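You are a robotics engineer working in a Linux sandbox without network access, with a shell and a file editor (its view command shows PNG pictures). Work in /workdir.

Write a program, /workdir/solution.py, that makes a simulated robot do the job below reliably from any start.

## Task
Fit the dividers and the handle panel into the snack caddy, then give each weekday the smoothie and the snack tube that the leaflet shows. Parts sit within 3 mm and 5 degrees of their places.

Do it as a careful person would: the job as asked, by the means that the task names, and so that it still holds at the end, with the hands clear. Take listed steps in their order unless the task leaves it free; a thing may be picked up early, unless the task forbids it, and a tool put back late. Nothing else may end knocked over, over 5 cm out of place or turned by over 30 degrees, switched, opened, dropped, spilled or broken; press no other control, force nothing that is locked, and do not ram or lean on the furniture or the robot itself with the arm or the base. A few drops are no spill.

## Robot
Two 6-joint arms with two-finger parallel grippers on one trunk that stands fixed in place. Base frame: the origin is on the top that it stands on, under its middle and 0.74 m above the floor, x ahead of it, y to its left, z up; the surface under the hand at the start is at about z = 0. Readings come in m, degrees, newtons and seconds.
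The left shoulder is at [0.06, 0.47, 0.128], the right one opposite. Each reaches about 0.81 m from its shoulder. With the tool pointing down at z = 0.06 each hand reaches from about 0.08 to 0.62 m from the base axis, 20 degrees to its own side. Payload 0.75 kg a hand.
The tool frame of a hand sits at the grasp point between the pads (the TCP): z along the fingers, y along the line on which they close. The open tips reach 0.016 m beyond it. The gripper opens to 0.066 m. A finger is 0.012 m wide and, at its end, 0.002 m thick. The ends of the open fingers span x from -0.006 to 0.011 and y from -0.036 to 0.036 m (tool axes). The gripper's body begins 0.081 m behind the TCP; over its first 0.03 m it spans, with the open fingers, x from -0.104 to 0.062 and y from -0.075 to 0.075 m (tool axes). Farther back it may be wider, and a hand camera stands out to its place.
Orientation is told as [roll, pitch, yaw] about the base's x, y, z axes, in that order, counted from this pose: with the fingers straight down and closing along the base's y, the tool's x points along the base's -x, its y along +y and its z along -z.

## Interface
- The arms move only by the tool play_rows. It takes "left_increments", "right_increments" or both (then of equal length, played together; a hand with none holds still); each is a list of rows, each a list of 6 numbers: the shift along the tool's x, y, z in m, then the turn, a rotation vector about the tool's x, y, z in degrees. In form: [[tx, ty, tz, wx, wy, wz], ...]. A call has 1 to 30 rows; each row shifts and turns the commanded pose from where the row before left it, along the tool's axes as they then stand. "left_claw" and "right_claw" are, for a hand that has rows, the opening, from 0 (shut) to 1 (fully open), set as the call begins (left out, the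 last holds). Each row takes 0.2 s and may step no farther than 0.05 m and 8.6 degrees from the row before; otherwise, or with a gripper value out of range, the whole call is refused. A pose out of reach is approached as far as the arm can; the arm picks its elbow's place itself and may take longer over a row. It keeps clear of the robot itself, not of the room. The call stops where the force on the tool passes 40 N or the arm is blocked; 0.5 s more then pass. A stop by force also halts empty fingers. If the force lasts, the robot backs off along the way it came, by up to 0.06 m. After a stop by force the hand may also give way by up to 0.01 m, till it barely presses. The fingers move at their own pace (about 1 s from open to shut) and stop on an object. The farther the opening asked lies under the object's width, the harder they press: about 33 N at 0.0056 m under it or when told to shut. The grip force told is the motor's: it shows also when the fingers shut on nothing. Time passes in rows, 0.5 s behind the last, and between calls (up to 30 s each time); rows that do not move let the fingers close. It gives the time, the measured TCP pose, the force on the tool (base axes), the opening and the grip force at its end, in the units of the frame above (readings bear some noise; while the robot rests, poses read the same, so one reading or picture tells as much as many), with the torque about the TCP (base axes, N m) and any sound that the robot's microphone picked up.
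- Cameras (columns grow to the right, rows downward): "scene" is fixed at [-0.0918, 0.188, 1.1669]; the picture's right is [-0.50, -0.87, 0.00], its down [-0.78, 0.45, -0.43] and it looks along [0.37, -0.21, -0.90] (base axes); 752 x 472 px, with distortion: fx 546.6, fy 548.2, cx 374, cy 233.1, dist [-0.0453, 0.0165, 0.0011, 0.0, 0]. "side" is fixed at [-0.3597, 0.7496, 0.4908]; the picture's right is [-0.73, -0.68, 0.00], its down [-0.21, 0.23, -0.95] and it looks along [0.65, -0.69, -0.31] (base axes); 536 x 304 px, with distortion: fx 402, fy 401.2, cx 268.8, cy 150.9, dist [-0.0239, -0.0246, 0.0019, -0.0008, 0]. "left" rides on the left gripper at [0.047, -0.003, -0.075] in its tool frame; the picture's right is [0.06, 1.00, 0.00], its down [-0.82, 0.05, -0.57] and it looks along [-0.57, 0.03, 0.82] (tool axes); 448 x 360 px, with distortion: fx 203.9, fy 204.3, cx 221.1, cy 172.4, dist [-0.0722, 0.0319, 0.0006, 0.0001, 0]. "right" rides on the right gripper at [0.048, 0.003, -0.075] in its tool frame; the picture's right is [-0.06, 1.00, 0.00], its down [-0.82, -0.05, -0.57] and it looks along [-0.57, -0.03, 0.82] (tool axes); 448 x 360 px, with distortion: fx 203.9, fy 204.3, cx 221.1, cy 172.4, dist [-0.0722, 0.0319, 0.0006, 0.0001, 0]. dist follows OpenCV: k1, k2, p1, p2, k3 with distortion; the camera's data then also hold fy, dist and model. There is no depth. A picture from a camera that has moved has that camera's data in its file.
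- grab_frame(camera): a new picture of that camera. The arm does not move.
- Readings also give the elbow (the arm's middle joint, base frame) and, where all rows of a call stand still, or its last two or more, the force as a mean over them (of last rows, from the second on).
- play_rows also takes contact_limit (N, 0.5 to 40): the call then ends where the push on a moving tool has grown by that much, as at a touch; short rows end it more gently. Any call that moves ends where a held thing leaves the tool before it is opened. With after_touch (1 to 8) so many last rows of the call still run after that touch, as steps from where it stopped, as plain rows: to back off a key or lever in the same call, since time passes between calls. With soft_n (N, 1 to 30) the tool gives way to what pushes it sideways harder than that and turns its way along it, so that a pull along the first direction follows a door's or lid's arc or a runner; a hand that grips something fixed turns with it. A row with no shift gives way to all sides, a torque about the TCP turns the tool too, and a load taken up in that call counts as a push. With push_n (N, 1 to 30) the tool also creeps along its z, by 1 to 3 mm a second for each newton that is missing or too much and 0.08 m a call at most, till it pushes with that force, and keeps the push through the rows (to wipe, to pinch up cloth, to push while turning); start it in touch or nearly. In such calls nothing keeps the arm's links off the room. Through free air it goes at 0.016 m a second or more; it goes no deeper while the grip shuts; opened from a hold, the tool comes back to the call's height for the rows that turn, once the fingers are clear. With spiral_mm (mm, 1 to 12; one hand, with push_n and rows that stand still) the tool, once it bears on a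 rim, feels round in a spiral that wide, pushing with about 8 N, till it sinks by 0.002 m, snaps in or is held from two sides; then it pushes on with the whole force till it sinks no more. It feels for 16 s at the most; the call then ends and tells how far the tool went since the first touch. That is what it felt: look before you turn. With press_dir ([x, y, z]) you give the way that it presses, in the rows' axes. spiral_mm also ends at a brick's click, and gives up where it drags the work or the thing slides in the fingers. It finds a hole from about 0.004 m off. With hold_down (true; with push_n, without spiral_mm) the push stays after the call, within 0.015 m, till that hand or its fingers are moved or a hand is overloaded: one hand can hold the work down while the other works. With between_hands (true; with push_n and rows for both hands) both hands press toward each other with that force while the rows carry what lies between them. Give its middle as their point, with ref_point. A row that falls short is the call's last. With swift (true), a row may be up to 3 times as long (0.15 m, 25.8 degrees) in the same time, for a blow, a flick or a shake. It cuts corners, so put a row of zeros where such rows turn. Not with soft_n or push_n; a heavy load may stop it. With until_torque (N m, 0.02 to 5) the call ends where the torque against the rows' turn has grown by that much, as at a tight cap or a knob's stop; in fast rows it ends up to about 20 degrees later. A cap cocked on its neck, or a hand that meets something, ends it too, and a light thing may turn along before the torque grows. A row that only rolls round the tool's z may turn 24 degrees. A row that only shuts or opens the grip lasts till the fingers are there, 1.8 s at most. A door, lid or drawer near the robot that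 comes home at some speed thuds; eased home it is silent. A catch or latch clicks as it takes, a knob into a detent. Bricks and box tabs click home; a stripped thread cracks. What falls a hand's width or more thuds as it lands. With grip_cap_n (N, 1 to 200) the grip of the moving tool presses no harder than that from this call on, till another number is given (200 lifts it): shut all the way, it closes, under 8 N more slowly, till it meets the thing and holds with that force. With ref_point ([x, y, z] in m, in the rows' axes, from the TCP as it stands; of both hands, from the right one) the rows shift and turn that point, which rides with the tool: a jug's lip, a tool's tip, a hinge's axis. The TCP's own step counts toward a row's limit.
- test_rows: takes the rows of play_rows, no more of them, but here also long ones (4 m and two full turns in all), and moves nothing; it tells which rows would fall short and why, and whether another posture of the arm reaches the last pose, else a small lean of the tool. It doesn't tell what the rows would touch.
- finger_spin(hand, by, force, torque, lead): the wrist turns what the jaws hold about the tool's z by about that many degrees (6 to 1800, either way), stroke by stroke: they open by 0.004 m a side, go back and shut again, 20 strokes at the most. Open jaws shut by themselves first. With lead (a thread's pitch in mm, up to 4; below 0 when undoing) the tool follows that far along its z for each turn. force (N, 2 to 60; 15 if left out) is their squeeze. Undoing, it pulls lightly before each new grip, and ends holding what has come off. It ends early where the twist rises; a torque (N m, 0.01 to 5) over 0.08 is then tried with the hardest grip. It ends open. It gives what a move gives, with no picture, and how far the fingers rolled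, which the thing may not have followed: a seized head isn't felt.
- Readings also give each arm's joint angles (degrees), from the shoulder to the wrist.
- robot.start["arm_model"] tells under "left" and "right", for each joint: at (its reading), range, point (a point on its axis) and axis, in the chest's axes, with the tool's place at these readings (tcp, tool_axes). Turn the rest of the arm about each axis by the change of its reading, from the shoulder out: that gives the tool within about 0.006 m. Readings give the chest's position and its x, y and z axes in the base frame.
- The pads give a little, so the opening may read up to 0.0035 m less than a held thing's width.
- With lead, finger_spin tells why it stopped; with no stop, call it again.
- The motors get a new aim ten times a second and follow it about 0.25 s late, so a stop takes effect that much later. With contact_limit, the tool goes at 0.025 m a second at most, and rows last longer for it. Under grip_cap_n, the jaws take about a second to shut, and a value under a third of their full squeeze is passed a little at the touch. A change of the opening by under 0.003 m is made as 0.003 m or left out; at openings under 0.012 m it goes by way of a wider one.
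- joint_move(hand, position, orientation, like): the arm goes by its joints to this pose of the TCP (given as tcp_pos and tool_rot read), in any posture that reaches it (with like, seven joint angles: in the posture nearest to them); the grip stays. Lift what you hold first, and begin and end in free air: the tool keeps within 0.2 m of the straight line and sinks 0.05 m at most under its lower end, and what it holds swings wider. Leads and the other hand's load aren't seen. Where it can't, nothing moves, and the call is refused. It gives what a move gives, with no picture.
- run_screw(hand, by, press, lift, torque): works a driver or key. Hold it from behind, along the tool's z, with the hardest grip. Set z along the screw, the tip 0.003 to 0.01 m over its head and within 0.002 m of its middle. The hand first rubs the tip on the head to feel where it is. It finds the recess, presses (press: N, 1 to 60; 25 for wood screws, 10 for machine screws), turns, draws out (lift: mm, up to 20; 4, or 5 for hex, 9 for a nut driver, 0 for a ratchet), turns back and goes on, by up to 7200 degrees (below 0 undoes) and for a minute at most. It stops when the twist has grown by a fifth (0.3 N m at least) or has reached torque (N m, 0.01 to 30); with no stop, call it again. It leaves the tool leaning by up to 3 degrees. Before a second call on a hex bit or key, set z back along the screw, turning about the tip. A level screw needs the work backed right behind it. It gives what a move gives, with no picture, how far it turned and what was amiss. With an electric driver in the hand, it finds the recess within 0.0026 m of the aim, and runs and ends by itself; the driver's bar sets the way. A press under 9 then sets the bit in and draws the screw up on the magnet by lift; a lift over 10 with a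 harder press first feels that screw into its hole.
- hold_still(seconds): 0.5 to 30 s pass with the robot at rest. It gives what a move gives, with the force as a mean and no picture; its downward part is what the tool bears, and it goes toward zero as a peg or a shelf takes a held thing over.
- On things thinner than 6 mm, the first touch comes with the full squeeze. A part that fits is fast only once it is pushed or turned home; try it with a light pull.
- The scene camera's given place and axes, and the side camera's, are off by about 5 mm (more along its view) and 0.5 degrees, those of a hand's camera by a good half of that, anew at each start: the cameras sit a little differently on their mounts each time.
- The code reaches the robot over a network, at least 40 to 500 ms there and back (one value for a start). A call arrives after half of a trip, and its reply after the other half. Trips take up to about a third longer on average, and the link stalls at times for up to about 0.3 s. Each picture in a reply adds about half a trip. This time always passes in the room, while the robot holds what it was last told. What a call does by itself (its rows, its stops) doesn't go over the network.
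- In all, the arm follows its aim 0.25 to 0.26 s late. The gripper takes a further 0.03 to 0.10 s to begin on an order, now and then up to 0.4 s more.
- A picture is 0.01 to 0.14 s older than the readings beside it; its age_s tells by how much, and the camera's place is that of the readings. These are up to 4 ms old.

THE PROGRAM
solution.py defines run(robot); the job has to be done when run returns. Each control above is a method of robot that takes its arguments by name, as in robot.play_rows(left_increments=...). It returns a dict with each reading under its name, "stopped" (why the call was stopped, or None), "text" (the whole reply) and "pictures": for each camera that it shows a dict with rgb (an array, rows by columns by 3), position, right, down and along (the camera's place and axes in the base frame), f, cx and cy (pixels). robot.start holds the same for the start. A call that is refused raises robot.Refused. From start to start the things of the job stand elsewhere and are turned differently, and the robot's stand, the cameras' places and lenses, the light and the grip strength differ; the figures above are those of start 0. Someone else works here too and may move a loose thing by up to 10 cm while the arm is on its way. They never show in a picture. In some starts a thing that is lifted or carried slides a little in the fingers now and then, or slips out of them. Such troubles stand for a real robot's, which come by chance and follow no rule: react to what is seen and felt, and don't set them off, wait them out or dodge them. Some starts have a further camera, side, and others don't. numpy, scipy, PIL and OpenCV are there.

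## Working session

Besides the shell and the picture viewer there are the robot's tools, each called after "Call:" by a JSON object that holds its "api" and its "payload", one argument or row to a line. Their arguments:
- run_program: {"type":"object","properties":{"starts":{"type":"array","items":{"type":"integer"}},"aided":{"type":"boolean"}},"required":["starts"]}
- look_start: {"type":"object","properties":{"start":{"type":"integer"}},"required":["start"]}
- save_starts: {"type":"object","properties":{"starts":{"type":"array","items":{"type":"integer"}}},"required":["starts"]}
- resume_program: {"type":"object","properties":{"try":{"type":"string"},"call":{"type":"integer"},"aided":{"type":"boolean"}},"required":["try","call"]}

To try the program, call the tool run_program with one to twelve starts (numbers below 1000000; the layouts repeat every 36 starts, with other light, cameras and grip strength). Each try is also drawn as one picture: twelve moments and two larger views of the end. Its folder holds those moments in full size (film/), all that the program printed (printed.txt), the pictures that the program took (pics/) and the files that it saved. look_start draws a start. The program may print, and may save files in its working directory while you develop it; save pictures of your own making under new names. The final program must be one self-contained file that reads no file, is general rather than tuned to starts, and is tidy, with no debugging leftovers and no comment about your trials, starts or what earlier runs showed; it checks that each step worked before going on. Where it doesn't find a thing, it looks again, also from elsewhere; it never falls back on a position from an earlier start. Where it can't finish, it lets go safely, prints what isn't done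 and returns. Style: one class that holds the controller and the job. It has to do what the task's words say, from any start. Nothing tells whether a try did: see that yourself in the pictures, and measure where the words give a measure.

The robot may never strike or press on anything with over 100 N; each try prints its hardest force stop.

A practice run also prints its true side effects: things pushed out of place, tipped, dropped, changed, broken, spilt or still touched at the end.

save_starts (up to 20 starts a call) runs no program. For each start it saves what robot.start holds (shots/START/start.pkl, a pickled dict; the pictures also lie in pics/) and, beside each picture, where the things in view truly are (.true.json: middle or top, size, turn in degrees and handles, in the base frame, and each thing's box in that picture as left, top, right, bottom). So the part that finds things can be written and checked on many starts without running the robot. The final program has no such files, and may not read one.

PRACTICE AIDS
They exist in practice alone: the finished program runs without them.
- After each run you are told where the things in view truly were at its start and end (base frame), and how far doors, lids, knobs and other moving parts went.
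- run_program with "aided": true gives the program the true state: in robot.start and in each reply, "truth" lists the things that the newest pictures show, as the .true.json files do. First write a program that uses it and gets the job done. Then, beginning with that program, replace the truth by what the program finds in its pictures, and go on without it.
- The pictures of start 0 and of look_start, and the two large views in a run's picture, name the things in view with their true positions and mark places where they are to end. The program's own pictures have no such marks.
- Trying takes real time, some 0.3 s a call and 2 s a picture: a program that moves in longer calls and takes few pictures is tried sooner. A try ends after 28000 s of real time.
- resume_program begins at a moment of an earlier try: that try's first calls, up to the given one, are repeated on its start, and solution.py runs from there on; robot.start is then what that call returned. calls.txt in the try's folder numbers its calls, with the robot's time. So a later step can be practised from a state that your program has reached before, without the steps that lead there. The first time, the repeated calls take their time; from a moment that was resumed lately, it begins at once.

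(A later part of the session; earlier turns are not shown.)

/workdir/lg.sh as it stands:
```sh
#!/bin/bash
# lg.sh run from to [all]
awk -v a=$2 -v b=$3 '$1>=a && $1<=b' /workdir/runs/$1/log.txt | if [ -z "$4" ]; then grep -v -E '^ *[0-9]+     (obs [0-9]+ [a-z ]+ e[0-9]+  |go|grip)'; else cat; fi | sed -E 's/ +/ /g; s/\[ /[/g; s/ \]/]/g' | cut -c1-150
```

Call:
{"api": "run_program", "payload": {
  "starts": [451430,934011,251272,114329,579126,37039,463460,514113,720178,902843],
  "aided": true
}}

```text
start 451430: the program ran to its end; ended at 1009 s after 618 calls; force stops 0; side effects: none; picture: runs/034_start451430/film.png
truly, at the start (base frame, m): snack caddy middle [0.286, -0.015, 0.028], turned -156.0 degrees; divider middle [0.293, 0.342, 0.034], turned 0.0 degrees; divider middle [0.293, 0.282, 0.034], turned 0.0 degrees; divider middle [0.293, 0.222, 0.034], turned 0.0 degrees; divider middle [0.293, 0.162, 0.034], turned 0.0 degrees; handle panel middle [0.408, 0.252, 0.072], turned -90.0 degrees; strawberry smoothie middle [0.398, -0.305, 0.059], turned -81.0 degrees; mango smoothie middle [0.424, -0.182, 0.05], turned 177.0 degrees; blueberry smoothie middle [0.408, -0.249, 0.059], turned -87.0 degrees; strawberry smoothie middle [0.436, -0.462, 0.059], turned -77.0 degrees; mango smoothie middle [0.508, -0.39, 0.02], turned -91.0 degrees; raisin tube middle [0.143, -0.265, 0.041], turned 99.0 degrees; pistachio tube middle [0.26, -0.436, 0.05], turned 84.0 degrees; apricot tube middle [0.274, -0.376, 0.05], turned -119.0 degrees; cashew tube middle [0.328, -0.232, 0.05], turned -43.0 degrees; almond tube middle [0.258, -0.249, 0.05], turned -108.0 degrees
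truly, at the end (base frame, m): snack caddy middle [0.29, 0.003, 0.028], turned -166.0 degrees; divider middle [0.217, -0.015, 0.031], turned -76.0 degrees; divider middle [0.265, -0.004, 0.031], turned -76.0 degrees; divider middle [0.313, 0.009, 0.031], turned -76.0 degrees; divider middle [0.363, 0.021, 0.031], turned -76.0 degrees; handle panel middle [0.289, 0.003, 0.069], turned -166.0 degrees; strawberry smoothie middle [0.393, 0.002, 0.056], turned -51.0 degrees; mango smoothie middle [0.199, -0.046, 0.056], turned -169.0 degrees; blueberry smoothie middle [0.295, -0.023, 0.056], turned 167.0 degrees; strawberry smoothie middle [0.247, -0.035, 0.056], turned 12.0 degrees; mango smoothie middle [0.344, -0.01, 0.056], turned 48.0 degrees; raisin tube middle [0.38, 0.05, 0.047], turned -97.0 degrees; pistachio tube middle [0.331, 0.04, 0.047], turned 133.0 degrees; apricot tube middle [0.283, 0.028, 0.047], turned -60.0 degrees; cashew tube middle [0.234, 0.016, 0.047], turned 31.0 degrees; almond tube middle [0.186, 0.003, 0.047], turned 100.0 degrees
392 Looking again, as the strawberry smoothie has slipped.
680 Looking again, as the right arm reports: stopped in row 4 (right hand): the held thing left the tool.
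767 Looking again, as the caddy is not where it was.
799 Looking again, as the left arm does not get to its goal.
985 regrip 2.9
OK worst 2.7

start 934011: the program ran to its end; ended at 858 s after 522 calls; force stops 0; side effects: none; picture: runs/034_start934011/film.png
truly, at the start (base frame, m): snack caddy middle [0.288, -0.076, 0.028], turned 179.0 degrees; divider middle [0.293, 0.342, 0.034], turned 0.0 degrees; divider middle [0.293, 0.282, 0.034], turned 0.0 degrees; divider middle [0.293, 0.222, 0.034], turned 0.0 degrees; divider middle [0.293, 0.162, 0.034], turned 0.0 degrees; handle panel middle [0.408, 0.252, 0.072], turned -90.0 degrees; strawberry smoothie middle [0.408, -0.315, 0.059], turned -105.0 degrees; mango smoothie middle [0.439, -0.175, 0.05], turned 81.0 degrees; blueberry smoothie middle [0.408, -0.249, 0.059], turned -87.0 degrees; strawberry smoothie middle [0.364, -0.558, 0.019], turned -4.0 degrees; mango smoothie middle [0.515, -0.422, 0.019], turned 89.0 degrees; raisin tube middle [0.269, -0.372, 0.05], turned -47.0 degrees; pistachio tube middle [0.267, -0.436, 0.05], turned 101.0 degrees; apricot tube middle [0.132, -0.303, 0.041], turned 105.0 degrees; cashew tube middle [0.267, -0.22, 0.05], turned -130.0 degrees; almond tube middle [0.33, -0.401, 0.05], turned -76.0 degrees
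truly, at the end (base frame, m): snack caddy middle [0.276, -0.058, 0.028], turned 172.0 degrees; divider middle [0.202, -0.047, 0.031], turned -98.0 degrees; divider middle [0.251, -0.054, 0.031], turned -98.0 degrees; divider middle [0.301, -0.062, 0.031], turned -99.0 degrees; divider middle [0.351, -0.069, 0.031], turned -98.0 degrees; handle panel middle [0.276, -0.058, 0.069], turned 171.0 degrees; strawberry smoothie middle [0.222, -0.076, 0.056], turned -68.0 degrees; mango smoothie middle [0.174, -0.07, 0.056], turned 117.0 degrees; blueberry smoothie middle [0.273, -0.082, 0.056], turned -35.0 degrees; strawberry smoothie middle [0.37, -0.098, 0.056], turned -70.0 degrees; mango smoothie middle [0.323, -0.091, 0.056], turned -80.0 degrees; raisin tube middle [0.379, -0.047, 0.047], turned -57.0 degrees; pistachio tube middle [0.329, -0.04, 0.047], turned 152.0 degrees; apricot tube middle [0.28, -0.032, 0.047], turned 127.0 degrees; cashew tube middle [0.231, -0.025, 0.047], turned -92.0 degrees; almond tube middle [0.182, -0.018, 0.047], turned 35.0 degrees
370 Looking again, as the mango smoothie has slipped.
OK worst 2.1

start 251272: the program ran to its end; ended at 830 s after 523 calls; force stops 0; side effects: none; picture: runs/034_start251272/film.png
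truly, at the start (base frame, m): snack caddy middle [0.252, -0.066, 0.028], turned -29.0 degrees; divider middle [0.293, 0.342, 0.034], turned 0.0 degrees; divider middle [0.293, 0.282, 0.034], turned 0.0 degrees; divider middle [0.293, 0.222, 0.034], turned 0.0 degrees; divider middle [0.293, 0.162, 0.034], turned 0.0 degrees; handle panel middle [0.408, 0.252, 0.072], turned -90.0 degrees; strawberry smoothie middle [0.416, -0.316, 0.059], turned -100.0 degrees; mango smoothie middle [0.336, -0.257, 0.059], turned -91.0 degrees; blueberry smoothie middle [0.41, -0.25, 0.059], turned -82.0 degrees; strawberry smoothie middle [0.333, -0.458, 0.059], turned 134.0 degrees; mango smoothie middle [0.422, -0.382, 0.059], turned -64.0 degrees; raisin tube middle [0.251, -0.339, 0.05], turned -118.0 degrees; pistachio tube middle [0.348, -0.389, 0.05], turned -79.0 degrees; apricot tube middle [0.168, -0.385, 0.041], turned 103.0 degrees; cashew tube middle [0.342, -0.323, 0.05], turned -95.0 degrees; almond tube middle [0.267, -0.25, 0.05], turned 82.0 degrees
truly, at the end (base frame, m): snack caddy middle [0.254, -0.067, 0.028], turned -29.0 degrees; divider middle [0.277, -0.079, 0.031], turned -118.0 degrees; divider middle [0.32, -0.103, 0.031], turned -119.0 degrees; divider middle [0.233, -0.056, 0.031], turned -118.0 degrees; divider middle [0.189, -0.032, 0.031], turned -119.0 degrees; handle panel middle [0.255, -0.068, 0.069], turned 151.0 degrees; strawberry smoothie middle [0.18, 0.003, 0.056], turned -67.0 degrees; mango smoothie middle [0.355, -0.091, 0.056], turned -74.0 degrees; blueberry smoothie middle [0.267, -0.047, 0.056], turned -49.0 degrees; strawberry smoothie middle [0.311, -0.068, 0.056], turned -118.0 degrees; mango smoothie middle [0.224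, -0.02, 0.056], turned -2.0 degrees; raisin tube middle [0.155, -0.043, 0.047], turned 94.0 degrees; pistachio tube middle [0.199, -0.067, 0.047], turned -61.0 degrees; apricot tube middle [0.243, -0.092, 0.047], turned -72.0 degrees; cashew tube middle [0.286, -0.113, 0.047], turned -18.0 degrees; almond tube middle [0.329, -0.138, 0.047], turned 144.0 degrees
355 regrip 2.4
430 Looking again, as the strawberry smoothie has slipped.
613 regrip 2.3
631 regrip 2.2
OK worst 2.8

start 114329: the program ran to its end; ended at 1339 s after 704 calls; force stops 0; side effects: none; picture: runs/034_start114329/film.png
truly, at the start (base frame, m): snack caddy middle [0.241, 0.011, 0.028], turned 172.0 degrees; divider middle [0.293, 0.342, 0.034], turned 0.0 degrees; divider middle [0.293, 0.282, 0.034], turned 0.0 degrees; divider middle [0.293, 0.222, 0.034], turned 0.0 degrees; divider middle [0.293, 0.162, 0.034], turned 0.0 degrees; handle panel middle [0.408, 0.252, 0.072], turned -90.0 degrees; strawberry smoothie middle [0.411, -0.183, 0.05], turned 59.0 degrees; mango smoothie middle [0.423, -0.262, 0.059], turned 174.0 degrees; blueberry smoothie middle [0.403, -0.365, 0.059], turned 120.0 degrees; strawberry smoothie middle [0.355, -0.559, 0.019], turned -4.0 degrees; mango smoothie middle [0.272, -0.427, 0.059], turned 58.0 degrees; raisin tube middle [0.258, -0.315, 0.05], turned -76.0 degrees; pistachio tube middle [0.438, -0.438, 0.05], turned 25.0 degrees; apricot tube middle [0.057, -0.273, 0.041], turned 93.0 degrees; cashew tube middle [0.333, -0.315, 0.05], turned -100.0 degrees; almond tube middle [0.258, -0.249, 0.05], turned -108.0 degrees
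truly, at the end (base frame, m): snack caddy middle [0.241, 0.01, 0.028], turned 172.0 degrees; divider middle [0.167, 0.02, 0.031], turned -98.0 degrees; divider middle [0.216, 0.013, 0.031], turned -98.0 degrees; divider middle [0.265, 0.006, 0.031], turned -98.0 degrees; divider middle [0.315, -0.001, 0.031], turned -98.0 degrees; handle panel middle [0.24, 0.01, 0.069], turned 172.0 degrees; strawberry smoothie middle [0.187, -0.009, 0.056], turned 80.0 degrees; mango smoothie middle [0.287, -0.023, 0.056], turned -147.0 degrees; blueberry smoothie middle [0.237, -0.016, 0.056], turned -173.0 degrees; strawberry smoothie middle [0.337, -0.03, 0.056], turned -27.0 degrees; mango smoothie middle [0.138, -0.002, 0.056], turned 125.0 degrees; raisin tube middle [0.343, 0.022, 0.047], turned -139.0 degrees; pistachio tube middle [0.293, 0.029, 0.047], turned 78.0 degrees; apricot tube middle [0.245, 0.035, 0.047], turned 71.0 degrees; cashew tube middle [0.194, 0.043, 0.047], turned -21.0 degrees; almond tube middle [0.145, 0.051, 0.047], turned -26.0 degrees
344 Looking again, as the right arm reports: stopped in row 5 (right hand): the held thing left the tool.
436 Looking again, as the mango smoothie has slipped.
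644 Looking again, as the right arm does not get to its goal.
688 Looking again, as the right arm does not get to its goal.
Looking again, as the left arm reports: stopped in row 5 (left hand): the arm was blocked (hand on the other arm).
Looking again, as the left arm reports: stopped in row 5 (left hand): the arm was blocked.
744 Looking again, as the right arm does not get to its goal.
Looking again, as the left arm reports: stopped in row 6 (left hand): the arm was blocked (hand on the other arm).
Looking again, as the left arm reports: stopped in row 6 (left hand): the arm was blocked (hand on the other arm).
805 Looking again, as the right arm does not get to its goal.
855 Looking again, as the right arm does not get to its goal.
912 Looking again, as the right arm does not get to its goal.
Looking again, as the left arm reports: stopped in row 5 (left hand): the arm was blocked (hand on the other arm).
Looking again, as the left arm reports: stopped in row 5 (left hand): the arm was blocked (hand on the other arm).
955 put back
OK worst 1.4

start 579126: the program ran to its end; ended at 2488 s after 1203 calls; force stops 1, the hardest at 48 N; side effects: none; picture: runs/034_start579126/film.png
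truly, at the start (base frame, m): snack caddy middle [0.243, -0.075, 0.028], turned -179.0 degrees; divider middle [0.293, 0.342, 0.034], turned 0.0 degrees; divider middle [0.293, 0.282, 0.034], turned 0.0 degrees; divider middle [0.293, 0.222, 0.034], turned 0.0 degrees; divider middle [0.293, 0.162, 0.034], turned 0.0 degrees; handle panel middle [0.408, 0.252, 0.072], turned -90.0 degrees; strawberry smoothie middle [0.426, -0.181, 0.05], turned 61.0 degrees; mango smoothie middle [0.322, -0.233, 0.059], turned 36.0 degrees; blueberry smoothie middle [0.428, -0.269, 0.059], turned -108.0 degrees; strawberry smoothie middle [0.253, -0.552, 0.019], turned 176.0 degrees; mango smoothie middle [0.434, -0.378, 0.059], turned -37.0 degrees; raisin tube middle [0.137, -0.304, 0.041], turned 3.0 degrees; pistachio tube middle [0.312, -0.411, 0.05], turned -146.0 degrees; apricot tube middle [0.256, -0.32, 0.05], turned 76.0 degrees; cashew tube middle [0.353, -0.309, 0.05], turned -85.0 degrees; almond tube middle [0.258, -0.249, 0.05], turned -108.0 degrees
truly, at the end (base frame, m): snack caddy middle [0.23, -0.073, 0.028], turned 165.0 degrees; divider middle [0.158, -0.053, 0.031], turned -105.0 degrees; divider middle [0.206, -0.066, 0.031], turned -105.0 degrees; divider middle [0.254, -0.079, 0.031], turned -105.0 degrees; divider middle [0.303, -0.092, 0.031], turned -105.0 degrees; handle panel middle [0.23, -0.072, 0.069], turned 165.0 degrees; strawberry smoothie middle [0.321, -0.124, 0.056], turned 41.0 degrees; mango smoothie middle [0.127, -0.07, 0.056], turned 65.0 degrees; blueberry smoothie middle [0.225, -0.097, 0.056], turned -64.0 degrees; strawberry smoothie middle [0.175, -0.083, 0.056], turned 86.0 degrees; mango smoothie middle [0.273, -0.11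, 0.056], turned 20.0 degrees; raisin tube middle [0.334, -0.074, 0.047], turned -29.0 degrees; pistachio tube middle [0.285, -0.061, 0.047], turned -131.0 degrees; apricot tube middle [0.238, -0.047, 0.047], turned 120.0 degrees; cashew tube middle [0.189, -0.035, 0.047], turned -41.0 degrees; almond tube middle [0.256, -0.25, 0.05], turned -111.0 degrees
438 Looking again, as the strawberry smoothie has slipped.
748 Looking again, as the right arm reports: stopped in row 12 (right hand): the force on the tool passed its limit at 48 N (the readings are from after the stop).
873 Looking again, as the raisin tube is not where it was.
925 Looking again, as the raisin tube is not where it was.
969 Looking again, as the raisin tube is not where it was.
1028 Looking again, as the raisin tube is not where it was.
1113 Looking again, as the raisin tube is not where it was.
1155 Looking again, as the raisin tube is not where it was.
1322 Looking again, as the raisin tube is not where it was.
1448 Looking again, as the items that are left are out of sight or out of reach.
1566 Looking again, as the items that are left are out of sight or out of reach.
1682 Looking again, as the items that are left are out of sight or out of reach.
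1750 Looking again, as the raisin tube is not where it was.
1881 Looking again, as the items that are left are out of sight or out of reach.
1971 Looking again, as the fingers have missed the raisin tube.
2014 Looking again, as the raisin tube is not where it was.
2141 Looking again, as the items that are left are out of sight or out of reach.
2257 Looking again, as the items that are left are out of sight or out of reach.
2373 Looking again, as the items that are left are out of sight or out of reach.
2488 Not done, as the items that are left are out of sight or out of reach. Not in the caddy: raisin tube
BAD 15 alm 255.4/0 worst 2.7

start 37039: the program ran to its end; ended at 751 s after 485 calls; force stops 0; side effects: none; picture: runs/034_start37039/film.png
truly, at the start (base frame, m): snack caddy middle [0.231, -0.008, 0.028], turned 22.0 degrees; divider middle [0.293, 0.342, 0.034], turned 0.0 degrees; divider middle [0.293, 0.282, 0.034], turned 0.0 degrees; divider middle [0.293, 0.222, 0.034], turned 0.0 degrees; divider middle [0.293, 0.162, 0.034], turned 0.0 degrees; handle panel middle [0.408, 0.252, 0.072], turned -90.0 degrees; strawberry smoothie middle [0.414, -0.307, 0.059], turned 106.0 degrees; mango smoothie middle [0.323, -0.195, 0.05], turned -49.0 degrees; blueberry smoothie middle [0.409, -0.17, 0.05], turned 85.0 degrees; strawberry smoothie middle [0.237, -0.444, 0.059], turned -78.0 degrees; mango smoothie middle [0.408, -0.381, 0.059], turned -69.0 degrees; raisin tube middle [0.07, -0.34, 0.041], turned 79.0 degrees; pistachio tube middle [0.333, -0.381, 0.05], turned -84.0 degrees; apricot tube middle [0.079, -0.267, 0.041], turned 166.0 degrees; cashew tube middle [0.226, -0.239, 0.05], turned 45.0 degrees; almond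 tube middle [0.437, -0.238, 0.05], turned 109.0 degrees
truly, at the end (base frame, m): snack caddy middle [0.232, -0.006, 0.028], turned 23.0 degrees; divider middle [0.163, -0.035, 0.031], turned -67.0 degrees; divider middle [0.209, -0.016, 0.031], turned -67.0 degrees; divider middle [0.256, 0.004, 0.031], turned -67.0 degrees; divider middle [0.301, 0.023, 0.031], turned -67.0 degrees; handle panel middle [0.232, -0.006, 0.069], turned -157.0 degrees; strawberry smoothie middle [0.13, -0.021, 0.056], turned 143.0 degrees; mango smoothie middle [0.315, 0.057, 0.056], turned -42.0 degrees; blueberry smoothie middle [0.222, 0.018, 0.056], turned 153.0 degrees; strawberry smoothie middle [0.268, 0.038, 0.056], turned -16.0 degrees; mango smoothie middle [0.176, -0.001, 0.056], turned 29.0 degrees; raisin tube middle [0.15, -0.068, 0.047], turned -93.0 degrees; pistachio tube middle [0.197, -0.049, 0.047], turned -32.0 degrees; apricot tube middle [0.242, -0.029, 0.047], turned -21.0 degrees; cashew tube middle [0.289, -0.01, 0.047], turned -82.0 degrees; almond tube middle [0.334, 0.009, 0.047], turned 147.0 degrees
383 Looking again, as the strawberry smoothie has slipped.
OK worst 1.2

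start 463460: the program ran to its end; ended at 1098 s after 593 calls; force stops 0; side effects: none; picture: runs/034_start463460/film.png
truly, at the start (base frame, m): snack caddy middle [0.267, -0.049, 0.028], turned 79.0 degrees; divider middle [0.237, 0.34, 0.034], turned 14.0 degrees; divider middle [0.252, 0.282, 0.034], turned 14.0 degrees; divider middle [0.267, 0.223, 0.034], turned 14.0 degrees; divider middle [0.282, 0.165, 0.034], turned 14.0 degrees; handle panel middle [0.371, 0.281, 0.072], turned -76.0 degrees; strawberry smoothie middle [0.423, -0.092, 0.05], turned -130.0 degrees; mango smoothie middle [0.399, -0.247, 0.059], turned 7.0 degrees; blueberry smoothie middle [0.389, -0.312, 0.059], turned -80.0 degrees; strawberry smoothie middle [0.235, -0.546, 0.02], turned -3.0 degrees; mango smoothie middle [0.513, -0.378, 0.02], turned 89.0 degrees; raisin tube middle [0.173, -0.277, 0.041], turned 22.0 degrees; pistachio tube middle [0.323, -0.428, 0.05], turned -24.0 degrees; apricot tube middle [0.097, -0.334, 0.041], turned 98.0 degrees; cashew tube middle [0.333, -0.315, 0.05], turned -100.0 degrees; almond tube middle [0.234, -0.224, 0.05], turned 79.0 degrees
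truly, at the end (base frame, m): snack caddy middle [0.266, -0.05, 0.028], turned 70.0 degrees; divider middle [0.241, -0.121, 0.031], turned -20.0 degrees; divider middle [0.257, -0.074, 0.031], turned -20.0 degrees; divider middle [0.274, -0.027, 0.031], turned -20.0 degrees; divider middle [0.292, 0.02, 0.031], turned -21.0 degrees; handle panel middle [0.266, -0.051, 0.069], turned 70.0 degrees; strawberry smoothie middle [0.206, -0.136, 0.056], turned -104.0 degrees; mango smoothie middle [0.276, 0.051, 0.056], turned 47.0 degrees; blueberry smoothie middle [0.242, -0.042, 0.056], turned 50.0 degrees; strawberry smoothie middle [0.26, 0.006, 0.056], turned 58.0 degrees; mango smoothie middle [0.225, -0.089, 0.056], turned -117.0 degrees; raisin tube middle [0.256, -0.154, 0.047], turned -147.0 degrees; pistachio tube middle [0.274, -0.107, 0.047], turned 90.0 degrees; apricot tube middle [0.289, -0.06, 0.047], turned 34.0 degrees; cashew tube middle [0.308, -0.013, 0.047], turned -122.0 degrees; almond tube middle [0.325, 0.033, 0.047], turned -76.0 degrees
460 Looking again, as the mango smoothie has slipped.
OK worst 2.0

start 514113: the program ran to its end; ended at 1006 s after 599 calls; force stops 0; side effects: none; picture: runs/034_start514113/film.png
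truly, at the start (base frame, m): snack caddy middle [0.281, -0.052, 0.028], turned -105.0 degrees; divider middle [0.293, 0.342, 0.034], turned 0.0 degrees; divider middle [0.293, 0.282, 0.034], turned 0.0 degrees; divider middle [0.293, 0.222, 0.034], turned 0.0 degrees; divider middle [0.293, 0.162, 0.034], turned 0.0 degrees; handle panel middle [0.408, 0.252, 0.072], turned -90.0 degrees; strawberry smoothie middle [0.343, -0.415, 0.059], turned -12.0 degrees; mango smoothie middle [0.319, -0.248, 0.059], turned -7.0 degrees; blueberry smoothie middle [0.44, -0.174, 0.05], turned -167.0 degrees; strawberry smoothie middle [0.325, -0.562, 0.019], turned 175.0 degrees; mango smoothie middle [0.41, -0.435, 0.059], turned -92.0 degrees; raisin tube middle [0.288, -0.355, 0.05], turned 89.0 degrees; pistachio tube middle [0.438, -0.254, 0.05], turned -119.0 degrees; apricot tube middle [0.136, -0.29, 0.041], turned 62.0 degrees; cashew tube middle [0.229, -0.42, 0.05], turned -60.0 degrees; almond tube middle [0.258, -0.249, 0.05], turned -108.0 degrees
truly, at the end (base frame, m): snack caddy middle [0.28, -0.052, 0.028], turned -114.0 degrees; divider middle [0.25, -0.121, 0.031], turned -23.0 degrees; divider middle [0.27, -0.075, 0.031], turned -24.0 degrees; divider middle [0.29, -0.03, 0.031], turned -24.0 degrees; divider middle [0.311, 0.016, 0.031], turned -24.0 degrees; handle panel middle [0.28, -0.053, 0.069], turned 66.0 degrees; strawberry smoothie middle [0.343, 0.028, 0.056], turned 38.0 degrees; mango smoothie middle [0.263, -0.153, 0.056], turned -2.0 degrees; blueberry smoothie middle [0.305, -0.062, 0.056], turned 137.0 degrees; strawberry smoothie middle [0.283, -0.107, 0.056], turned 12.0 degrees; mango smoothie middle [0.325, -0.017, 0.056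], turned -101.0 degrees; raisin tube middle [0.296, 0.049, 0.047], turned -80.0 degrees; pistachio tube middle [0.277, 0.003, 0.047], turned -25.0 degrees; apricot tube middle [0.257, -0.042, 0.047], turned 112.0 degrees; cashew tube middle [0.236, -0.088, 0.047], turned -114.0 degrees; almond tube middle [0.216, -0.133, 0.047], turned 122.0 degrees
312 Looking again, as the right arm reports: stopped in row 5 (right hand): the held thing left the tool.
445 Looking again, as the mango smoothie has slipped.
666 Looking again, as the right arm reports: stopped in row 5 (right hand): the held thing left the tool.
OK worst 2.0

start 720178: the program ran to its end; ended at 1118 s after 558 calls; force stops 0; side effects: none; picture: runs/034_start720178/film.png
truly, at the start (base frame, m): snack caddy middle [0.333, -0.042, 0.028], turned -99.0 degrees; divider middle [0.293, 0.342, 0.034], turned 0.0 degrees; divider middle [0.293, 0.282, 0.034], turned 0.0 degrees; divider middle [0.293, 0.222, 0.034], turned 0.0 degrees; divider middle [0.293, 0.162, 0.034], turned 0.0 degrees; handle panel middle [0.408, 0.252, 0.072], turned -90.0 degrees; strawberry smoothie middle [0.442, -0.365, 0.059], turned 177.0 degrees; mango smoothie middle [0.312, -0.239, 0.059], turned -52.0 degrees; blueberry smoothie middle [0.404, -0.223, 0.059], turned 16.0 degrees; strawberry smoothie middle [0.411, -0.547, 0.02], turned -1.0 degrees; mango smoothie middle [0.366, -0.373, 0.059], turned -9.0 degrees; raisin tube middle [0.154, -0.272, 0.041], turned -78.0 degrees; pistachio tube middle [0.297, -0.408, 0.05], turned 154.0 degrees; apricot tube middle [0.09, -0.319, 0.041], turned -149.0 degrees; cashew tube middle [0.316, -0.305, 0.05], turned 178.0 degrees; almond tube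 middle [0.236, -0.226, 0.05], turned -103.0 degrees
truly, at the end (base frame, m): snack caddy middle [0.381, -0.057, 0.028], turned -103.0 degrees; divider middle [0.364, -0.13, 0.031], turned -13.0 degrees; divider middle [0.375, -0.082, 0.031], turned -13.0 degrees; divider middle [0.386, -0.033, 0.031], turned -13.0 degrees; divider middle [0.398, 0.016, 0.031], turned -13.0 degrees; handle panel middle [0.381, -0.058, 0.069], turned 77.0 degrees; strawberry smoothie middle [0.395, -0.112, 0.056], turned 134.0 degrees; mango smoothie middle [0.417, -0.014, 0.056], turned -80.0 degrees; blueberry smoothie middle [0.404, -0.063, 0.056], turned 124.0 degrees; strawberry smoothie middle [0.429, 0.035, 0.056], turned -118.0 degrees; mango smoothie middle [0.383, -0.159, 0.056], turned 23.0 degrees; raisin tube middle [0.379, 0.045, 0.047], turned 73.0 degrees; pistachio tube middle [0.367, -0.002, 0.047], turned 111.0 degrees; apricot tube middle [0.357, -0.053, 0.047], turned -86.0 degrees; cashew tube middle [0.345, -0.1, 0.047], turned 166.0 degrees; almond tube middle [0.333, -0.147, 0.047], turned 153.0 degrees
67 Looking again, as the caddy is not where it was.
541 Looking again, as the strawberry smoothie has slipped.
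654 regrip 3.4
676 regrip 2.4
OK worst 2.6

start 902843: the program ran to its end; ended at 836 s after 504 calls; force stops 0; side effects: none; picture: runs/034_start902843/film.png
truly, at the start (base frame, m): snack caddy middle [0.276, -0.044, 0.028], turned -24.0 degrees; divider middle [0.293, 0.342, 0.034], turned 0.0 degrees; divider middle [0.293, 0.282, 0.034], turned 0.0 degrees; divider middle [0.293, 0.222, 0.034], turned 0.0 degrees; divider middle [0.293, 0.162, 0.034], turned 0.0 degrees; handle panel middle [0.408, 0.252, 0.072], turned -90.0 degrees; strawberry smoothie middle [0.417, -0.317, 0.059], turned -108.0 degrees; mango smoothie middle [0.353, -0.231, 0.059], turned -51.0 degrees; blueberry smoothie middle [0.42, -0.251, 0.059], turned -90.0 degrees; strawberry smoothie middle [0.335, -0.548, 0.019], turned 175.0 degrees; mango smoothie middle [0.25, -0.429, 0.059], turned 94.0 degrees; raisin tube middle [0.25, -0.307, 0.05], turned -49.0 degrees; pistachio tube middle [0.403, -0.386, 0.05], turned -37.0 degrees; apricot tube middle [0.176, -0.31, 0.041], turned -157.0 degrees; cashew tube middle [0.342, -0.313, 0.05], turned -103.0 degrees; almond tube middle [0.259, -0.233, 0.05], turned -159.0 degrees
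truly, at the end (base frame, m): snack caddy middle [0.275, -0.043, 0.028], turned -24.0 degrees; divider middle [0.253, -0.033, 0.031], turned -114.0 degrees; divider middle [0.207, -0.013, 0.031], turned -114.0 degrees; divider middle [0.298, -0.054, 0.031], turned -114.0 degrees; divider middle [0.344, -0.074, 0.031], turned -114.0 degrees; handle panel middle [0.275, -0.043, 0.069], turned 156.0 degrees; strawberry smoothie middle [0.195, 0.021, 0.056], turned -57.0 degrees; mango smoothie middle [0.378, -0.06, 0.056], turned -44.0 degrees; blueberry smoothie middle [0.287, -0.02, 0.056], turned -55.0 degrees; strawberry smoothie middle [0.331, -0.04, 0.056], turned 77.0 degrees; mango smoothie middle [0.24, 0.001, 0.056], turned 160.0 degrees; raisin tube middle [0.173, -0.026, 0.047], turned 154.0 degrees; pistachio tube middle [0.22, -0.044, 0.047], turned 15.0 degrees; apricot tube middle [0.266, -0.066, 0.047], turned 74.0 degrees; cashew tube middle [0.311, -0.088, 0.047], turned -37.0 degrees; almond tube middle [0.357, -0.109, 0.047], turned -94.0 degrees
52 Looking again, as the rack is not where it was.
417 Looking again, as the strawberry smoothie has slipped.
OK worst 2.7
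```

```bash
cd /workdir && ./lg.sh 034_start579126 0 100 | grep -E "survey|plan"; ./lg.sh 034_start579126 270 1030 | grep -v -E " foot | find " | cut -c1-170 | head -110
```

```text
 18 plan ['blu', 'man', 'str', 'str', 'man', 'apr', 'pis', 'cas', 'rai', 'rai']
 20 plan ['blu', 'man', 'str', 'str', 'man', 'apr', 'pis', 'cas', 'rai', 'rai']
 24 survey 11 scene blu:new[431. -273.] man:new[437. -383.] str_:new[257. -503.] str:new[427. -183.] man:new[324. -237.] apr:new[257. -325.] pis:new[3
 24 survey 13 scene blu:9 man:10 str_:0 str:0 man:9 apr:9 pis:9 cas:9 rai:0 unknown ['rai']
 294 SEAT 0.0
 314 heights [38.9 39.3] off [0.6 0.8] [-0. -0.1 0.2]
 318 heights [-1.9 0.7] off [2.1 -1.3] [-0.2 -0.6 -0.]
 322 confirmed
 322 STEP return_caddy cpu 42
 322 STEP fill cpu 42
 336 survey 78 scene blu:1 man:1 str_:1 str:1 man:0 apr:0 pis:0 cas:0 rai:0 unknown ['rai']
 336 MOVE blueberry smoothie right 10 gaps [22. 9.5] cell
 343 survey 79 right blu:2 man:1 str:2 unknown ['rai']
 378 rest 88 [-1.5 -0.5]
 381 confirmed
 381 MOVE mango smoothie right 10 gaps [22. 9.1] cell
 386 survey 90 right man:2 str:3 unknown ['rai']
 419 rest 97 [-1.1 0.1]
 422 confirmed
 422 MOVE strawberry smoothie right 0 gaps [22. 10.5] cell
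 426 survey 99 right str:3 unknown ['rai']
 436 FAKE 0
 438 TROUBLE RuntimeError('the strawberry smoothie has slipped')
 440 obs 101 right e96 FAILED 0.55/35 [0. 0. 0.] [0. 0. 0.]
 440 obs 101 right e104 FAILED 0.21/29 [0. 0. 0.] [0. 0. 0.]
 440 obs 101 right e104 FAILED 0.63/67 [0. 0. 0.] [0. 0. 0.]
 440 obs 101 right e104 FAILED 0.68/70 [0. 0. 0.] [0. 0. 0.]
 458 STEP fill cpu 65
 458 survey 104 scene str_:0 str:3 man:0 apr:0 pis:0 cas:0 rai:0 unknown ['rai']
 458 MOVE strawberry smoothie right 0 gaps [22. 10.5] cell
 467 survey 105 right str:2 man:3 pis:1 cas:3 unknown ['rai']
 498 rest 113 [-0.5 -0.4]
 501 confirmed
 501 MOVE mango smoothie right 0 gaps [22. 14.] cell
 506 survey 115 right man:4 cas:2 unknown ['rai']
 539 rest 123 [0.2 -0.2]
 542 confirmed
 542 MOVE apricot tube right -10 gaps [22. 6.5] cell
 547 survey 125 right apr:2 pis:1 cas:3 unknown ['rai']
 580 rest 132 [-1.3 -0.9]
 582 confirmed
 582 MOVE pistachio tube right -10 gaps [22. 2.7] cell
 589 survey 134 right str_:3 pis:2 unknown ['rai']
 622 rest 141 [0.6 0.8]
 625 confirmed
 625 MOVE cashew tube right -10 gaps [22. 4.] cell
 630 survey 143 right cas:3 unknown ['rai']
 666 rest 153 [-0.1 -0.3]
 668 confirmed
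 668 MOVE raisin tube right -10 gaps [22. 8.8] cell
 675 survey 155 right rai:3 unknown ['rai']
 712 rest 163 [0.3 -0.3]
 715 confirmed
 715 MOVE strawberry smoothie right -90 gaps [22. 22.] (array([315.4, -244.6]), 90)
 729 survey 165 right str_:2 unknown ['rai']
 748 TROUBLE RuntimeError('the right arm reports: stopped in row 12 (right hand): the force on the tool passed its limit at 48 N (the readings are fro
 757 STEP fill cpu 109
 757 survey 168 scene rai:new[570. 316.] unknown []
 757 MOVE strawberry smoothie right -90 gaps [22. 22.] (array([365.4, -344.6]), 90)
 772 obs 169 right e104 FAILED 0.49/79 [0. 0. 0.] [0. 0. 0.]
 779 MOVE strawberry smoothie right -52 gaps [22. 22.] (array([270., -310.]), 0)
 791 survey 170 right str_:4 unknown []
 817 MOVE strawberry smoothie right 20 gaps [22. 10.7] cell
 824 survey 173 right str:1 unknown []
 860 rest 181 [-0.2 -0.2]
 863 confirmed
 863 MOVE raisin tube left 20 gaps [22. 9.1] cell
 873 survey 183 left unknown []
 873 obs 183 left e54 FAILED 0.35/22 [0. 0. 0.] [0. 0. 0.]
 873 TROUBLE RuntimeError('the raisin tube is not where it was')
 880 STEP fill cpu 133
 880 survey 185 scene unknown ['rai']
 888 survey 186 right unknown ['rai']
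 893 survey 187 right unknown ['rai']
 905 survey 188 left unknown ['rai']
 912 survey 189 scene rai_:new[660. 360.] unknown []
 912 MOVE raisin tube left -42 gaps [12. 18.4] (array([160., 110.]), 0)
 925 obs 190 left e324 FAILED 0.00/0 [0. 0. 0.] [0. 0. 0.]
 925 survey 190 left unknown []
 925 obs 190 left e54 FAILED 0.54/33 [0. 0. 0.] [0. 0. 0.]
 925 TROUBLE RuntimeError('the raisin tube is not where it was')
 934 STEP fill cpu 150
 934 survey 192 scene rai_:new[512. 327.] unknown []
 942 survey 193 right unknown []
 948 survey 194 right unknown []
 948 MOVE raisin tube left 90 gaps [22. 22.] (array([61., 129.]), 90)
 969 obs 195 left e324 FAILED 0.00/0 [0. 0. 0.] [0. 0. 0.]
 969 survey 195 left unknown []
 969 obs 195 left e54 FAILED 0.21/17 [0. 0. 0.] [0. 0. 0.]
 969 TROUBLE RuntimeError('the raisin tube is not where it was')
 979 STEP fill cpu 168
 979 survey 197 scene unknown ['rai']
 988 survey 198 right unknown ['rai']
 992 survey 199 right unknown ['rai']
 1004 survey 200 left unknown ['rai']
 1008 survey 201 left unknown ['rai']
 1015 survey 202 scene unknown ['rai']
 1020 survey 204 scene rai:new[530. 281.] unknown []
 1020 MOVE raisin tube left 20 gaps [22. 9.1] cell
 1028 obs 205 left e324 FAILED 0.00/0 [0. 0. 0.] [0. 0. 0.]
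 1028 survey 205 left unknown []
 1028 obs 205 left e54 FAILED 0.24/18 [0. 0. 0.] [0. 0. 0.]
 1028 TROUBLE RuntimeError('the raisin tube is not where it was')
```

```bash
cd /workdir && ./lg.sh 034_start114329 605 750 all | grep -v " obs " | cut -c1-150 | head -70
```

```text
 607 go right 4 [193. 48. 100.] miss [-0.2 1.8 1.3] [0.1 -0.2 -0.1] F [1.0, -0.6, 2.5] o36.0
 607 foot [0.5 -1.9 9.4]
 608 go right 1 [193. 48. 94.] miss [-0.3 1.6 4.7] [0.1 -0.2 -0.1] F [1.2, 9.3, 0.5] o36.0
 608 foot [0.6 -1.9 6.2]
 609 go right 1 [193. 48. 94.] miss [-0.5 0.3 -0.5] [-0. -0. 0.] F [3.6, 11.7, -0.6] o36.0
 609 foot [0.6 -0.3 1.]
 609 foot [0.2 -0.8 1.]
 611 grip right [0.04 14.] -> 0.0422 0.2
 611 rest 136 [0.4 -0.6]
 614 go right 5 [191. 47. 143.] miss [0.5 0.2 0.4] [0.1 0. 0.] F [-3.8, -10.3, -3.2] o42.2
 614 confirmed
 614 MOVE raisin tube right -10 gaps [10.5 12.9] cell
 621 go right 25 [263. -311. 154.] miss [-0.3 -0.5 -0.4] [-0.1 -0. -0.2] F [0.5, -0.2, 2.3] o54.1
 621 survey 138 right man:1 rai:2 unknown []
 624 go right 3 [263. -312. 122.] miss [-0.7 -0. 0.1] [-0.1 0.2 0.2] F [0.5, -0.2, 2.7] o54.1
 626 go right 1 [263. -312. 116.] miss [-0.1 0.4 -0.5] [-0.1 0.1 0.2] F [0.0, 1.2, 2.3] o54.1
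 627 go right 3 [263. -312. 92.] miss [0.2 -0.7 -0.1] [0.1 -0.2 0.2] F [-0.3, 0.2, 2.6] o54.1
 629 grip right [0 14] -> 0.036 11.9
 631 go right 4 [263. -312. 121.] miss [0.4 0.1 1.3] [0.1 -0.3 -0.2] F [0.3, -1.3, -3.5] o36.0
 640 go right 35 [335. 21. 230.] miss [0.4 -2. -2.1] [-0.3 -0. 0.] F [-2.0, -2.7, -1.6] o36.0
 640 foot [-1.4 -4.7 138.5] tilt 7.4
 642 go right 5 [339. 29. 151.] miss [0.5 3.7 4.1] [0.5 0.3 0.1] F [-3.6, -3.4, -0.5] ADRIFT o36.0
 642 foot [-0.7 -10.6 65.1] tilt 0.6
 644 go right 1 [338. 24. 146.] miss [1.5 2.7 4.] [0.4 0.4 0.2] F [5.4, 10.2, 1.6] ADRIFT o36.0
 644 TROUBLE RuntimeError('the right arm does not get to its goal')
 645 grip left [0.05] -> 0.0541 0.0
 646 grip right [0 14] -> 0.036 12.2
 648 go right 8 [332. 12. 270.] miss [0.3 -0.8 -5.4] [-0.2 -0.5 -0.1] F [-2.5, -4.4, -3.5] ADRIFT o36.0
 656 go right 27 [300. -470. 300.] miss [-0.4 0.7 0.8] [-0.1 0.1 -0.1] F [3.5, -0.5, 1.6] o36.0
 656 find caddy 142 True [239.7 12.] 172.4
 656 STEP fill cpu 118
 656 survey 143 scene man:1 str_:2 apr:0 alm:5 unknown []
 665 go left 17 [251. 69. 217.] miss [3.8 -4. -0.1] [-0.1 -0. 0.5] F [-3.5, 6.2, -2.9] o66.0
 665 survey 144 left str_:4 apr:4 alm:3 unknown []
 670 go left 14 [198. 22. 221.] miss [3. 2.4 1.5] [-0. -0.2 -0.] F [-1.6, 7.5, -3.3] o66.0
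 670 survey 145 left unknown []
 670 MOVE raisin tube right -10 gaps [10.5 6.] cell
 680 go right 31 [336. 22. 229.] miss [20.1 -15.2 39.1] [1. 4.8 2.8] F [5.8, -3.7, 19.5] ADRIFT o36.0
 682 go right 2 [356. 6. 270.] miss [1.7 -1.8 5.2] [0.1 0.7 0.4] F [-2.0, -4.9, -5.8] ADRIFT o36.0
 684 go right 4 [336. 22. 229.] miss [17.2 -14.8 39.1] [1.2 4.5 2.7] F [2.2, -11.6, 14.8] ADRIFT o36.0
 686 go right 2 [353. 7. 270.] miss [2. -1.4 2.] [-0.1 0.5 0.4] F [1.6, 1.6, -0.9] ADRIFT o36.0
 688 go right 4 [336. 22. 229.] miss [17.4 -14.3 39.3] [1.3 4.8 2.7] F [7.6, -1.5, 20.7] ADRIFT o36.0
 688 TROUBLE RuntimeError('the right arm does not get to its goal')
 689 grip left [0.07] -> 0.066 0.0
 690 grip right [0 14] -> 0.036 14.0
 691 go left 22 [300. 470. 300.] miss [-112. -449.1 -90.6] [-0.5 7.1 8.6] F [-4.8, 1.7, -12.1] ADRIFT o66.0
 694 go left 22 [300. 470. 300.] miss [-120.6 -420.6 -95.3] [-0.8 11.3 22.6] F [0.6, -0.4, 0.5] ADRIFT o66.0
 695 grip left [0.07] -> 0.066 0.0
 696 grip right [0 14] -> 0.036 14.1
 698 go left 20 [300. 470. 300.] miss [-115.8 -391. -90.2] [0.7 13.5 32.9] F [-1.9, 6.8, -3.5] ADRIFT o66.0
 699 grip left [0.07] -> 0.066 0.1
 700 grip right [0 14] -> 0.036 13.9
 705 go left 18 [300. 470. 300.] miss [-0.2 1.9 0.5] [-0.2 -0.1 0.1] F [3.0, -0.8, 3.2] o66.0
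 707 go right 2 [351. 14. 274.] miss [18.6 -11.9 30.3] [1.3 5.5 5.3] F [5.9, 10.0, 4.5] ADRIFT o36.0
 714 go right 27 [300. -470. 300.] miss [-0.1 -0.4 -0.8] [0.1 -0. 0.1] F [2.9, -0.2, 2.6] o36.0
 714 find caddy 146 True [239.4 12.3] 172.5
 714 STEP fill cpu 127
 714 survey 147 scene man:0 str_:4 apr:4 alm:3 unknown []
 723 go left 17 [251. 69. 217.] miss [-3.8 -2.6 2.1] [0.1 -0. -0.1] F [-2.5, 6.1, -1.6] o66.0
 723 survey 148 left str_:4 apr:1 alm:2 unknown []
 729 go left 14 [198. 22. 221.] miss [1.1 1.8 -2.3] [-0.4 0.1 -0.2] F [-1.5, 8.2, -3.5] o66.0
 729 survey 149 left unknown []
 729 MOVE raisin tube right -10 gaps [10.5 12.9] cell
 739 go right 31 [336. 22. 229.] miss [17.5 -13.9 25.7] [0.6 2.8 2.4] F [2.8, -10.0, 13.1] ADRIFT o36.0
 740 go right 2 [351. 4. 275.] miss [1.3 -0.5 3.8] [0. -0. 0.2] F [-0.8, 0.5, -3.1] ADRIFT o36.0
 741 go right 1 [332. 15. 270.] miss [11.3 -6. 9.6] [-0.1 1.3 1.4] F [7.3, 5.2, 3.7] ADRIFT o36.0
 744 go right 4 [336. 22. 229.] miss [10.4 -10.1 29.2] [1.6 2.6 2.] F [1.9, -8.6, 15.7] ADRIFT o36.0
 744 TROUBLE RuntimeError('the right arm does not get to its goal')
 745 grip left [0.07] -> 0.066 0.1
 746 grip right [0 14] -> 0.036 13.2
```

```bash
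cd /workdir && ./lg.sh 034_start579126 0 30 all | grep -E "obs|plan" | head -30; grep -n "KINDS" -B2 -A22 src/10_vision.py src/30_scene.py | sed -n 1,110p
```

```text
 0 obs 1 scene e4 0.69/206 [-0.2 0.2 11.2] [-0. -0.1 0.4]
 7 obs 2 scene e4 0.73/227 [0.2 0.2 0.4] [-0. 0.1 0.1]
 7 obs 3 scene e8 0.97/229 [-0.1 -0.2 -0.1] [0.1 0. 0.]
 7 obs 4 scene e262 0.72/140 [-0.2 -0.2 -0.1] [0. -0. 0.]
 7 obs 5 scene e66 0.78/107 [-0. -0. 0.] [-0. 0. -0.]
 7 obs 7 left e6 0.97/133 [-0.7 1.1 1.2] [0.1 -0. 0.]
 7 obs 8 right e6 0.96/131 [-2.6 0.9 1.3] [-0.1 -0. -0.]
 18 obs 9 right e8 0.88/296 [0.4 -5. 0.9] [-1.2 1.3 0.7]
 18 plan ['blu', 'man', 'str', 'str', 'man', 'apr', 'pis', 'cas', 'rai', 'rai']
 20 obs 10 right e8 0.85/306 [-0.7 -0.6 0.1] [-0.1 0.1 0.1]
 20 plan ['blu', 'man', 'str', 'str', 'man', 'apr', 'pis', 'cas', 'rai', 'rai']
 24 obs 12 scene e4 0.83/73 [-0.3 0.5 -0.1] [0. -0. 0.]
src/30_scene.py-4-# Shades are given in a camera's three channels, counted from the leaflet's white.
src/30_scene.py-5-
src/30_scene.py:6:KINDS = {"strawberry smoothie": ((-0.2, 0.38, -0.16), (-0.6, 0.45, -0.02)),
src/30_scene.py-7-         "mango smoothie": ((-0.3, 0.09, 1.05), (-0.8, 0.18, 1.35)),
src/30_scene.py-8-         "blueberry smoothie": ((-0.45, 0.31, -0.56), (-0.95, 0.45, -0.45)),
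src/30_scene.py-9-         "raisin tube": ((-0.8, 1.15, 0.12), (-0.5, 0.68, 0.1), (-1.35, 1.0, 0.35)),
src/30_scene.py-10-         "pistachio tube": ((-0.55, -0.52, 0.62), (-0.9, -0.46, 0.78)),
src/30_scene.py-11-         "apricot tube": ((-0.5, 0.47, 1.0), (-0.95, 0.56, 0.92)),
src/30_scene.py-12-         "cashew tube": ((-0.45, -0.6, -0.42), (-1.0, -0.4, -0.27)),
src/30_scene.py-13-         "almond tube": ((-0.78, 0.39, 0.48), (-0.55, 0.28, 0.33), (-1.2, 0.56, 0.44))}
src/30_scene.py-14-WOOD = ((-0.37, 0.185, 0.34), (-0.55, 0.225, 0.5), (-0.42, 0.16, 0.55), (-0.62, 0.27, 0.66))
src/30_scene.py-15-WHITE = ((-0.15, 0.0, 0.01), (-0.45, 0.07, 0.16))
src/30_scene.py-16-DARK = ((-1.6, 0.05, 0.05), (-1.4, -0.02, -0.25), (-1.15, 0.29, 0.21), (-1.5, 0.33, 0.26), (-1.85, 0.31, 0.19))
src/30_scene.py-17-
src/30_scene.py-18-
src/30_scene.py-19-def colour_shares(colours):
src/30_scene.py-20-    """How much each colour is like each of the kinds, like wood and like white."""
src/30_scene.py-21-    def likeness(brightness, *tint):
src/30_scene.py-22-        strength = np.hypot(*tint)
src/30_scene.py-23-        spreads = np.array([0.28, 0.05 + 0.18 * strength, 0.03 + 0.05 * strength])
src/30_scene.py-24-        scaled = (colours - np.float32([brightness, *tint])) @ np.float32(rot("x", bearing(tint)) / spreads)
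src/30_scene.py-25-        return (1 + (scaled ** 2).sum(-1) / 8) ** -5 / np.float32(spreads.prod())
src/30_scene.py-26-
src/30_scene.py:27:    palette = (*KINDS.values(), WOOD, WHITE, DARK)
src/30_scene.py-28-    shares = np.stack([sum(likeness(*shade) for shade in shades) for shades in palette], -1)
src/30_scene.py-29-    return shares[..., :-1] / (shares.sum(-1, keepdims=True) + 1e-3)
src/30_scene.py-30-
src/30_scene.py-31-
src/30_scene.py-32-def table_colour(camera, cover):
src/30_scene.py-33-    grid, channels, shown = top_view(camera, 0.0, cover)
src/30_scene.py-34-    return np.median(channels[shown & (abs(grid[..., :2] - (0.35, 0)) < (0.3, 0.55)).all(-1)], axis=0)
src/30_scene.py-35-
src/30_scene.py-36-
src/30_scene.py-37-def leaflet_places(camera, cover, far_edge):
src/30_scene.py-38-    """Roughly where the leaflet stands, from the near edges of the largest white patches on the table."""
src/30_scene.py-39-    grid, channels, shown = top_view(camera, SHEET_POSE[2, 3], cover)
src/30_scene.py-40-    relative = channels - table_colour(camera, cover)
src/30_scene.py-41-    paper = shown & (relative[..., 0] > -0.15) & (relative[..., 1:].sum(2) < -0.25) & (abs(grid[..., 1]) < 0.5)
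src/30_scene.py-42-    paper &= (grid[..., 0] > 0) & (grid[..., 0] < far_edge - 0.03)
src/30_scene.py-43-    _, labels, stats, _ = cv2.connectedComponentsWithStats(cv2.erode(paper.astype(np.uint8), np.ones((3, 3))))
src/30_scene.py-44-    places = []
src/30_scene.py-45-    for label in 1 + np.argsort(-stats[1:, cv2.CC_STAT_AREA])[:2]:
src/30_scene.py-46-        patch, edges = grid[labels == label], []
src/30_scene.py-47-        for yaw in np.arange(-135, -44, 1.5):
src/30_scene.py-48-            local = patch @ rot("z", yaw)
src/30_scene.py-49-            for level in np.percentile(local[:, 1], (0.2, 1.5), method="lower"):
--
src/30_scene.py-106-    """Where a picture has an item's colour, but for that of its twins (points on them). The seeds are spread over these
src/30_scene.py-107-    patches; the evidence holds what each pixel tells for each role, and how deep the cover lies there."""
src/30_scene.py:108:    own, wood, white = shares[..., list(KINDS).index(item.name)].copy(), shares[..., -2], shares[..., -1]
src/30_scene.py-109-    for points in twins:
src/30_scene.py-110-        cv2.fillConvexPoly(own, cv2.convexHull(np.int32(project(camera, points).clip(-2000, 2000))), 0.0)
src/30_scene.py-111-    seeds, smooth = [], cv2.GaussianBlur(own, (0, 0), 2.0)
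src/30_scene.py-112-    while len(seeds) < 300 and smooth.max() > 0.35:
src/30_scene.py-113-        seeds.append(np.unravel_index(smooth.argmax(), smooth.shape)[::-1])
src/30_scene.py-114-        radius = camera.K[0, 0] * 0.015 / np.linalg.norm(on_level(camera, seeds[-1:], 0.04)[0] - camera.T[:3, 3])
src/30_scene.py-115-        cv2.circle(smooth, tuple(map(int, seeds[-1])), int(np.clip(radius, 6, 40)), 0.0, -1)
src/30_scene.py-116-    evidence = np.dstack([own - 0.7 * wood - 0.2 * white, 0.6 * white - 0.4 * wood - 0.4 * own, -0.6 * own,
src/30_scene.py-117-                          depth_map(camera, cover)])
src/30_scene.py-118-    return Record(camera=camera, size=item.size, cover=cover, seeds=seeds, evidence=evidence)
src/30_scene.py-119-
src/30_scene.py-120-
src/30_scene.py-121-def paint_match(paint, stances, showing):
src/30_scene.py-122-    """For many stances of an item, how many pixels speak for it, and their share of those that it should fill.
src/30_scene.py-123-    Showing is the share of an item that is expected to be in sight."""
src/30_scene.py-124-    camera, patches, axes = paint.camera, surface_patches(paint.size), stance_axes(stances)
src/30_scene.py-125-    to_eye = camera.T[:3, 3] - stances[:, :3]
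src/30_scene.py-126-    axial = (to_eye * axes).sum(1, keepdims=True)
src/30_scene.py-127-    toward = to_eye - axial * axes
src/30_scene.py-128-    radial = np.linalg.norm(toward, axis=1, keepdims=True) + 1e-9
src/30_scene.py-129-    frames = np.stack([toward / radial, np.cross(axes, toward / radial), axes], 1)
src/30_scene.py-130-    local = apply(inv(camera.T), stances[:, None, :3] + (patches[:, :3] - (0, 0, paint.size.height / 2)) @ frames)
```

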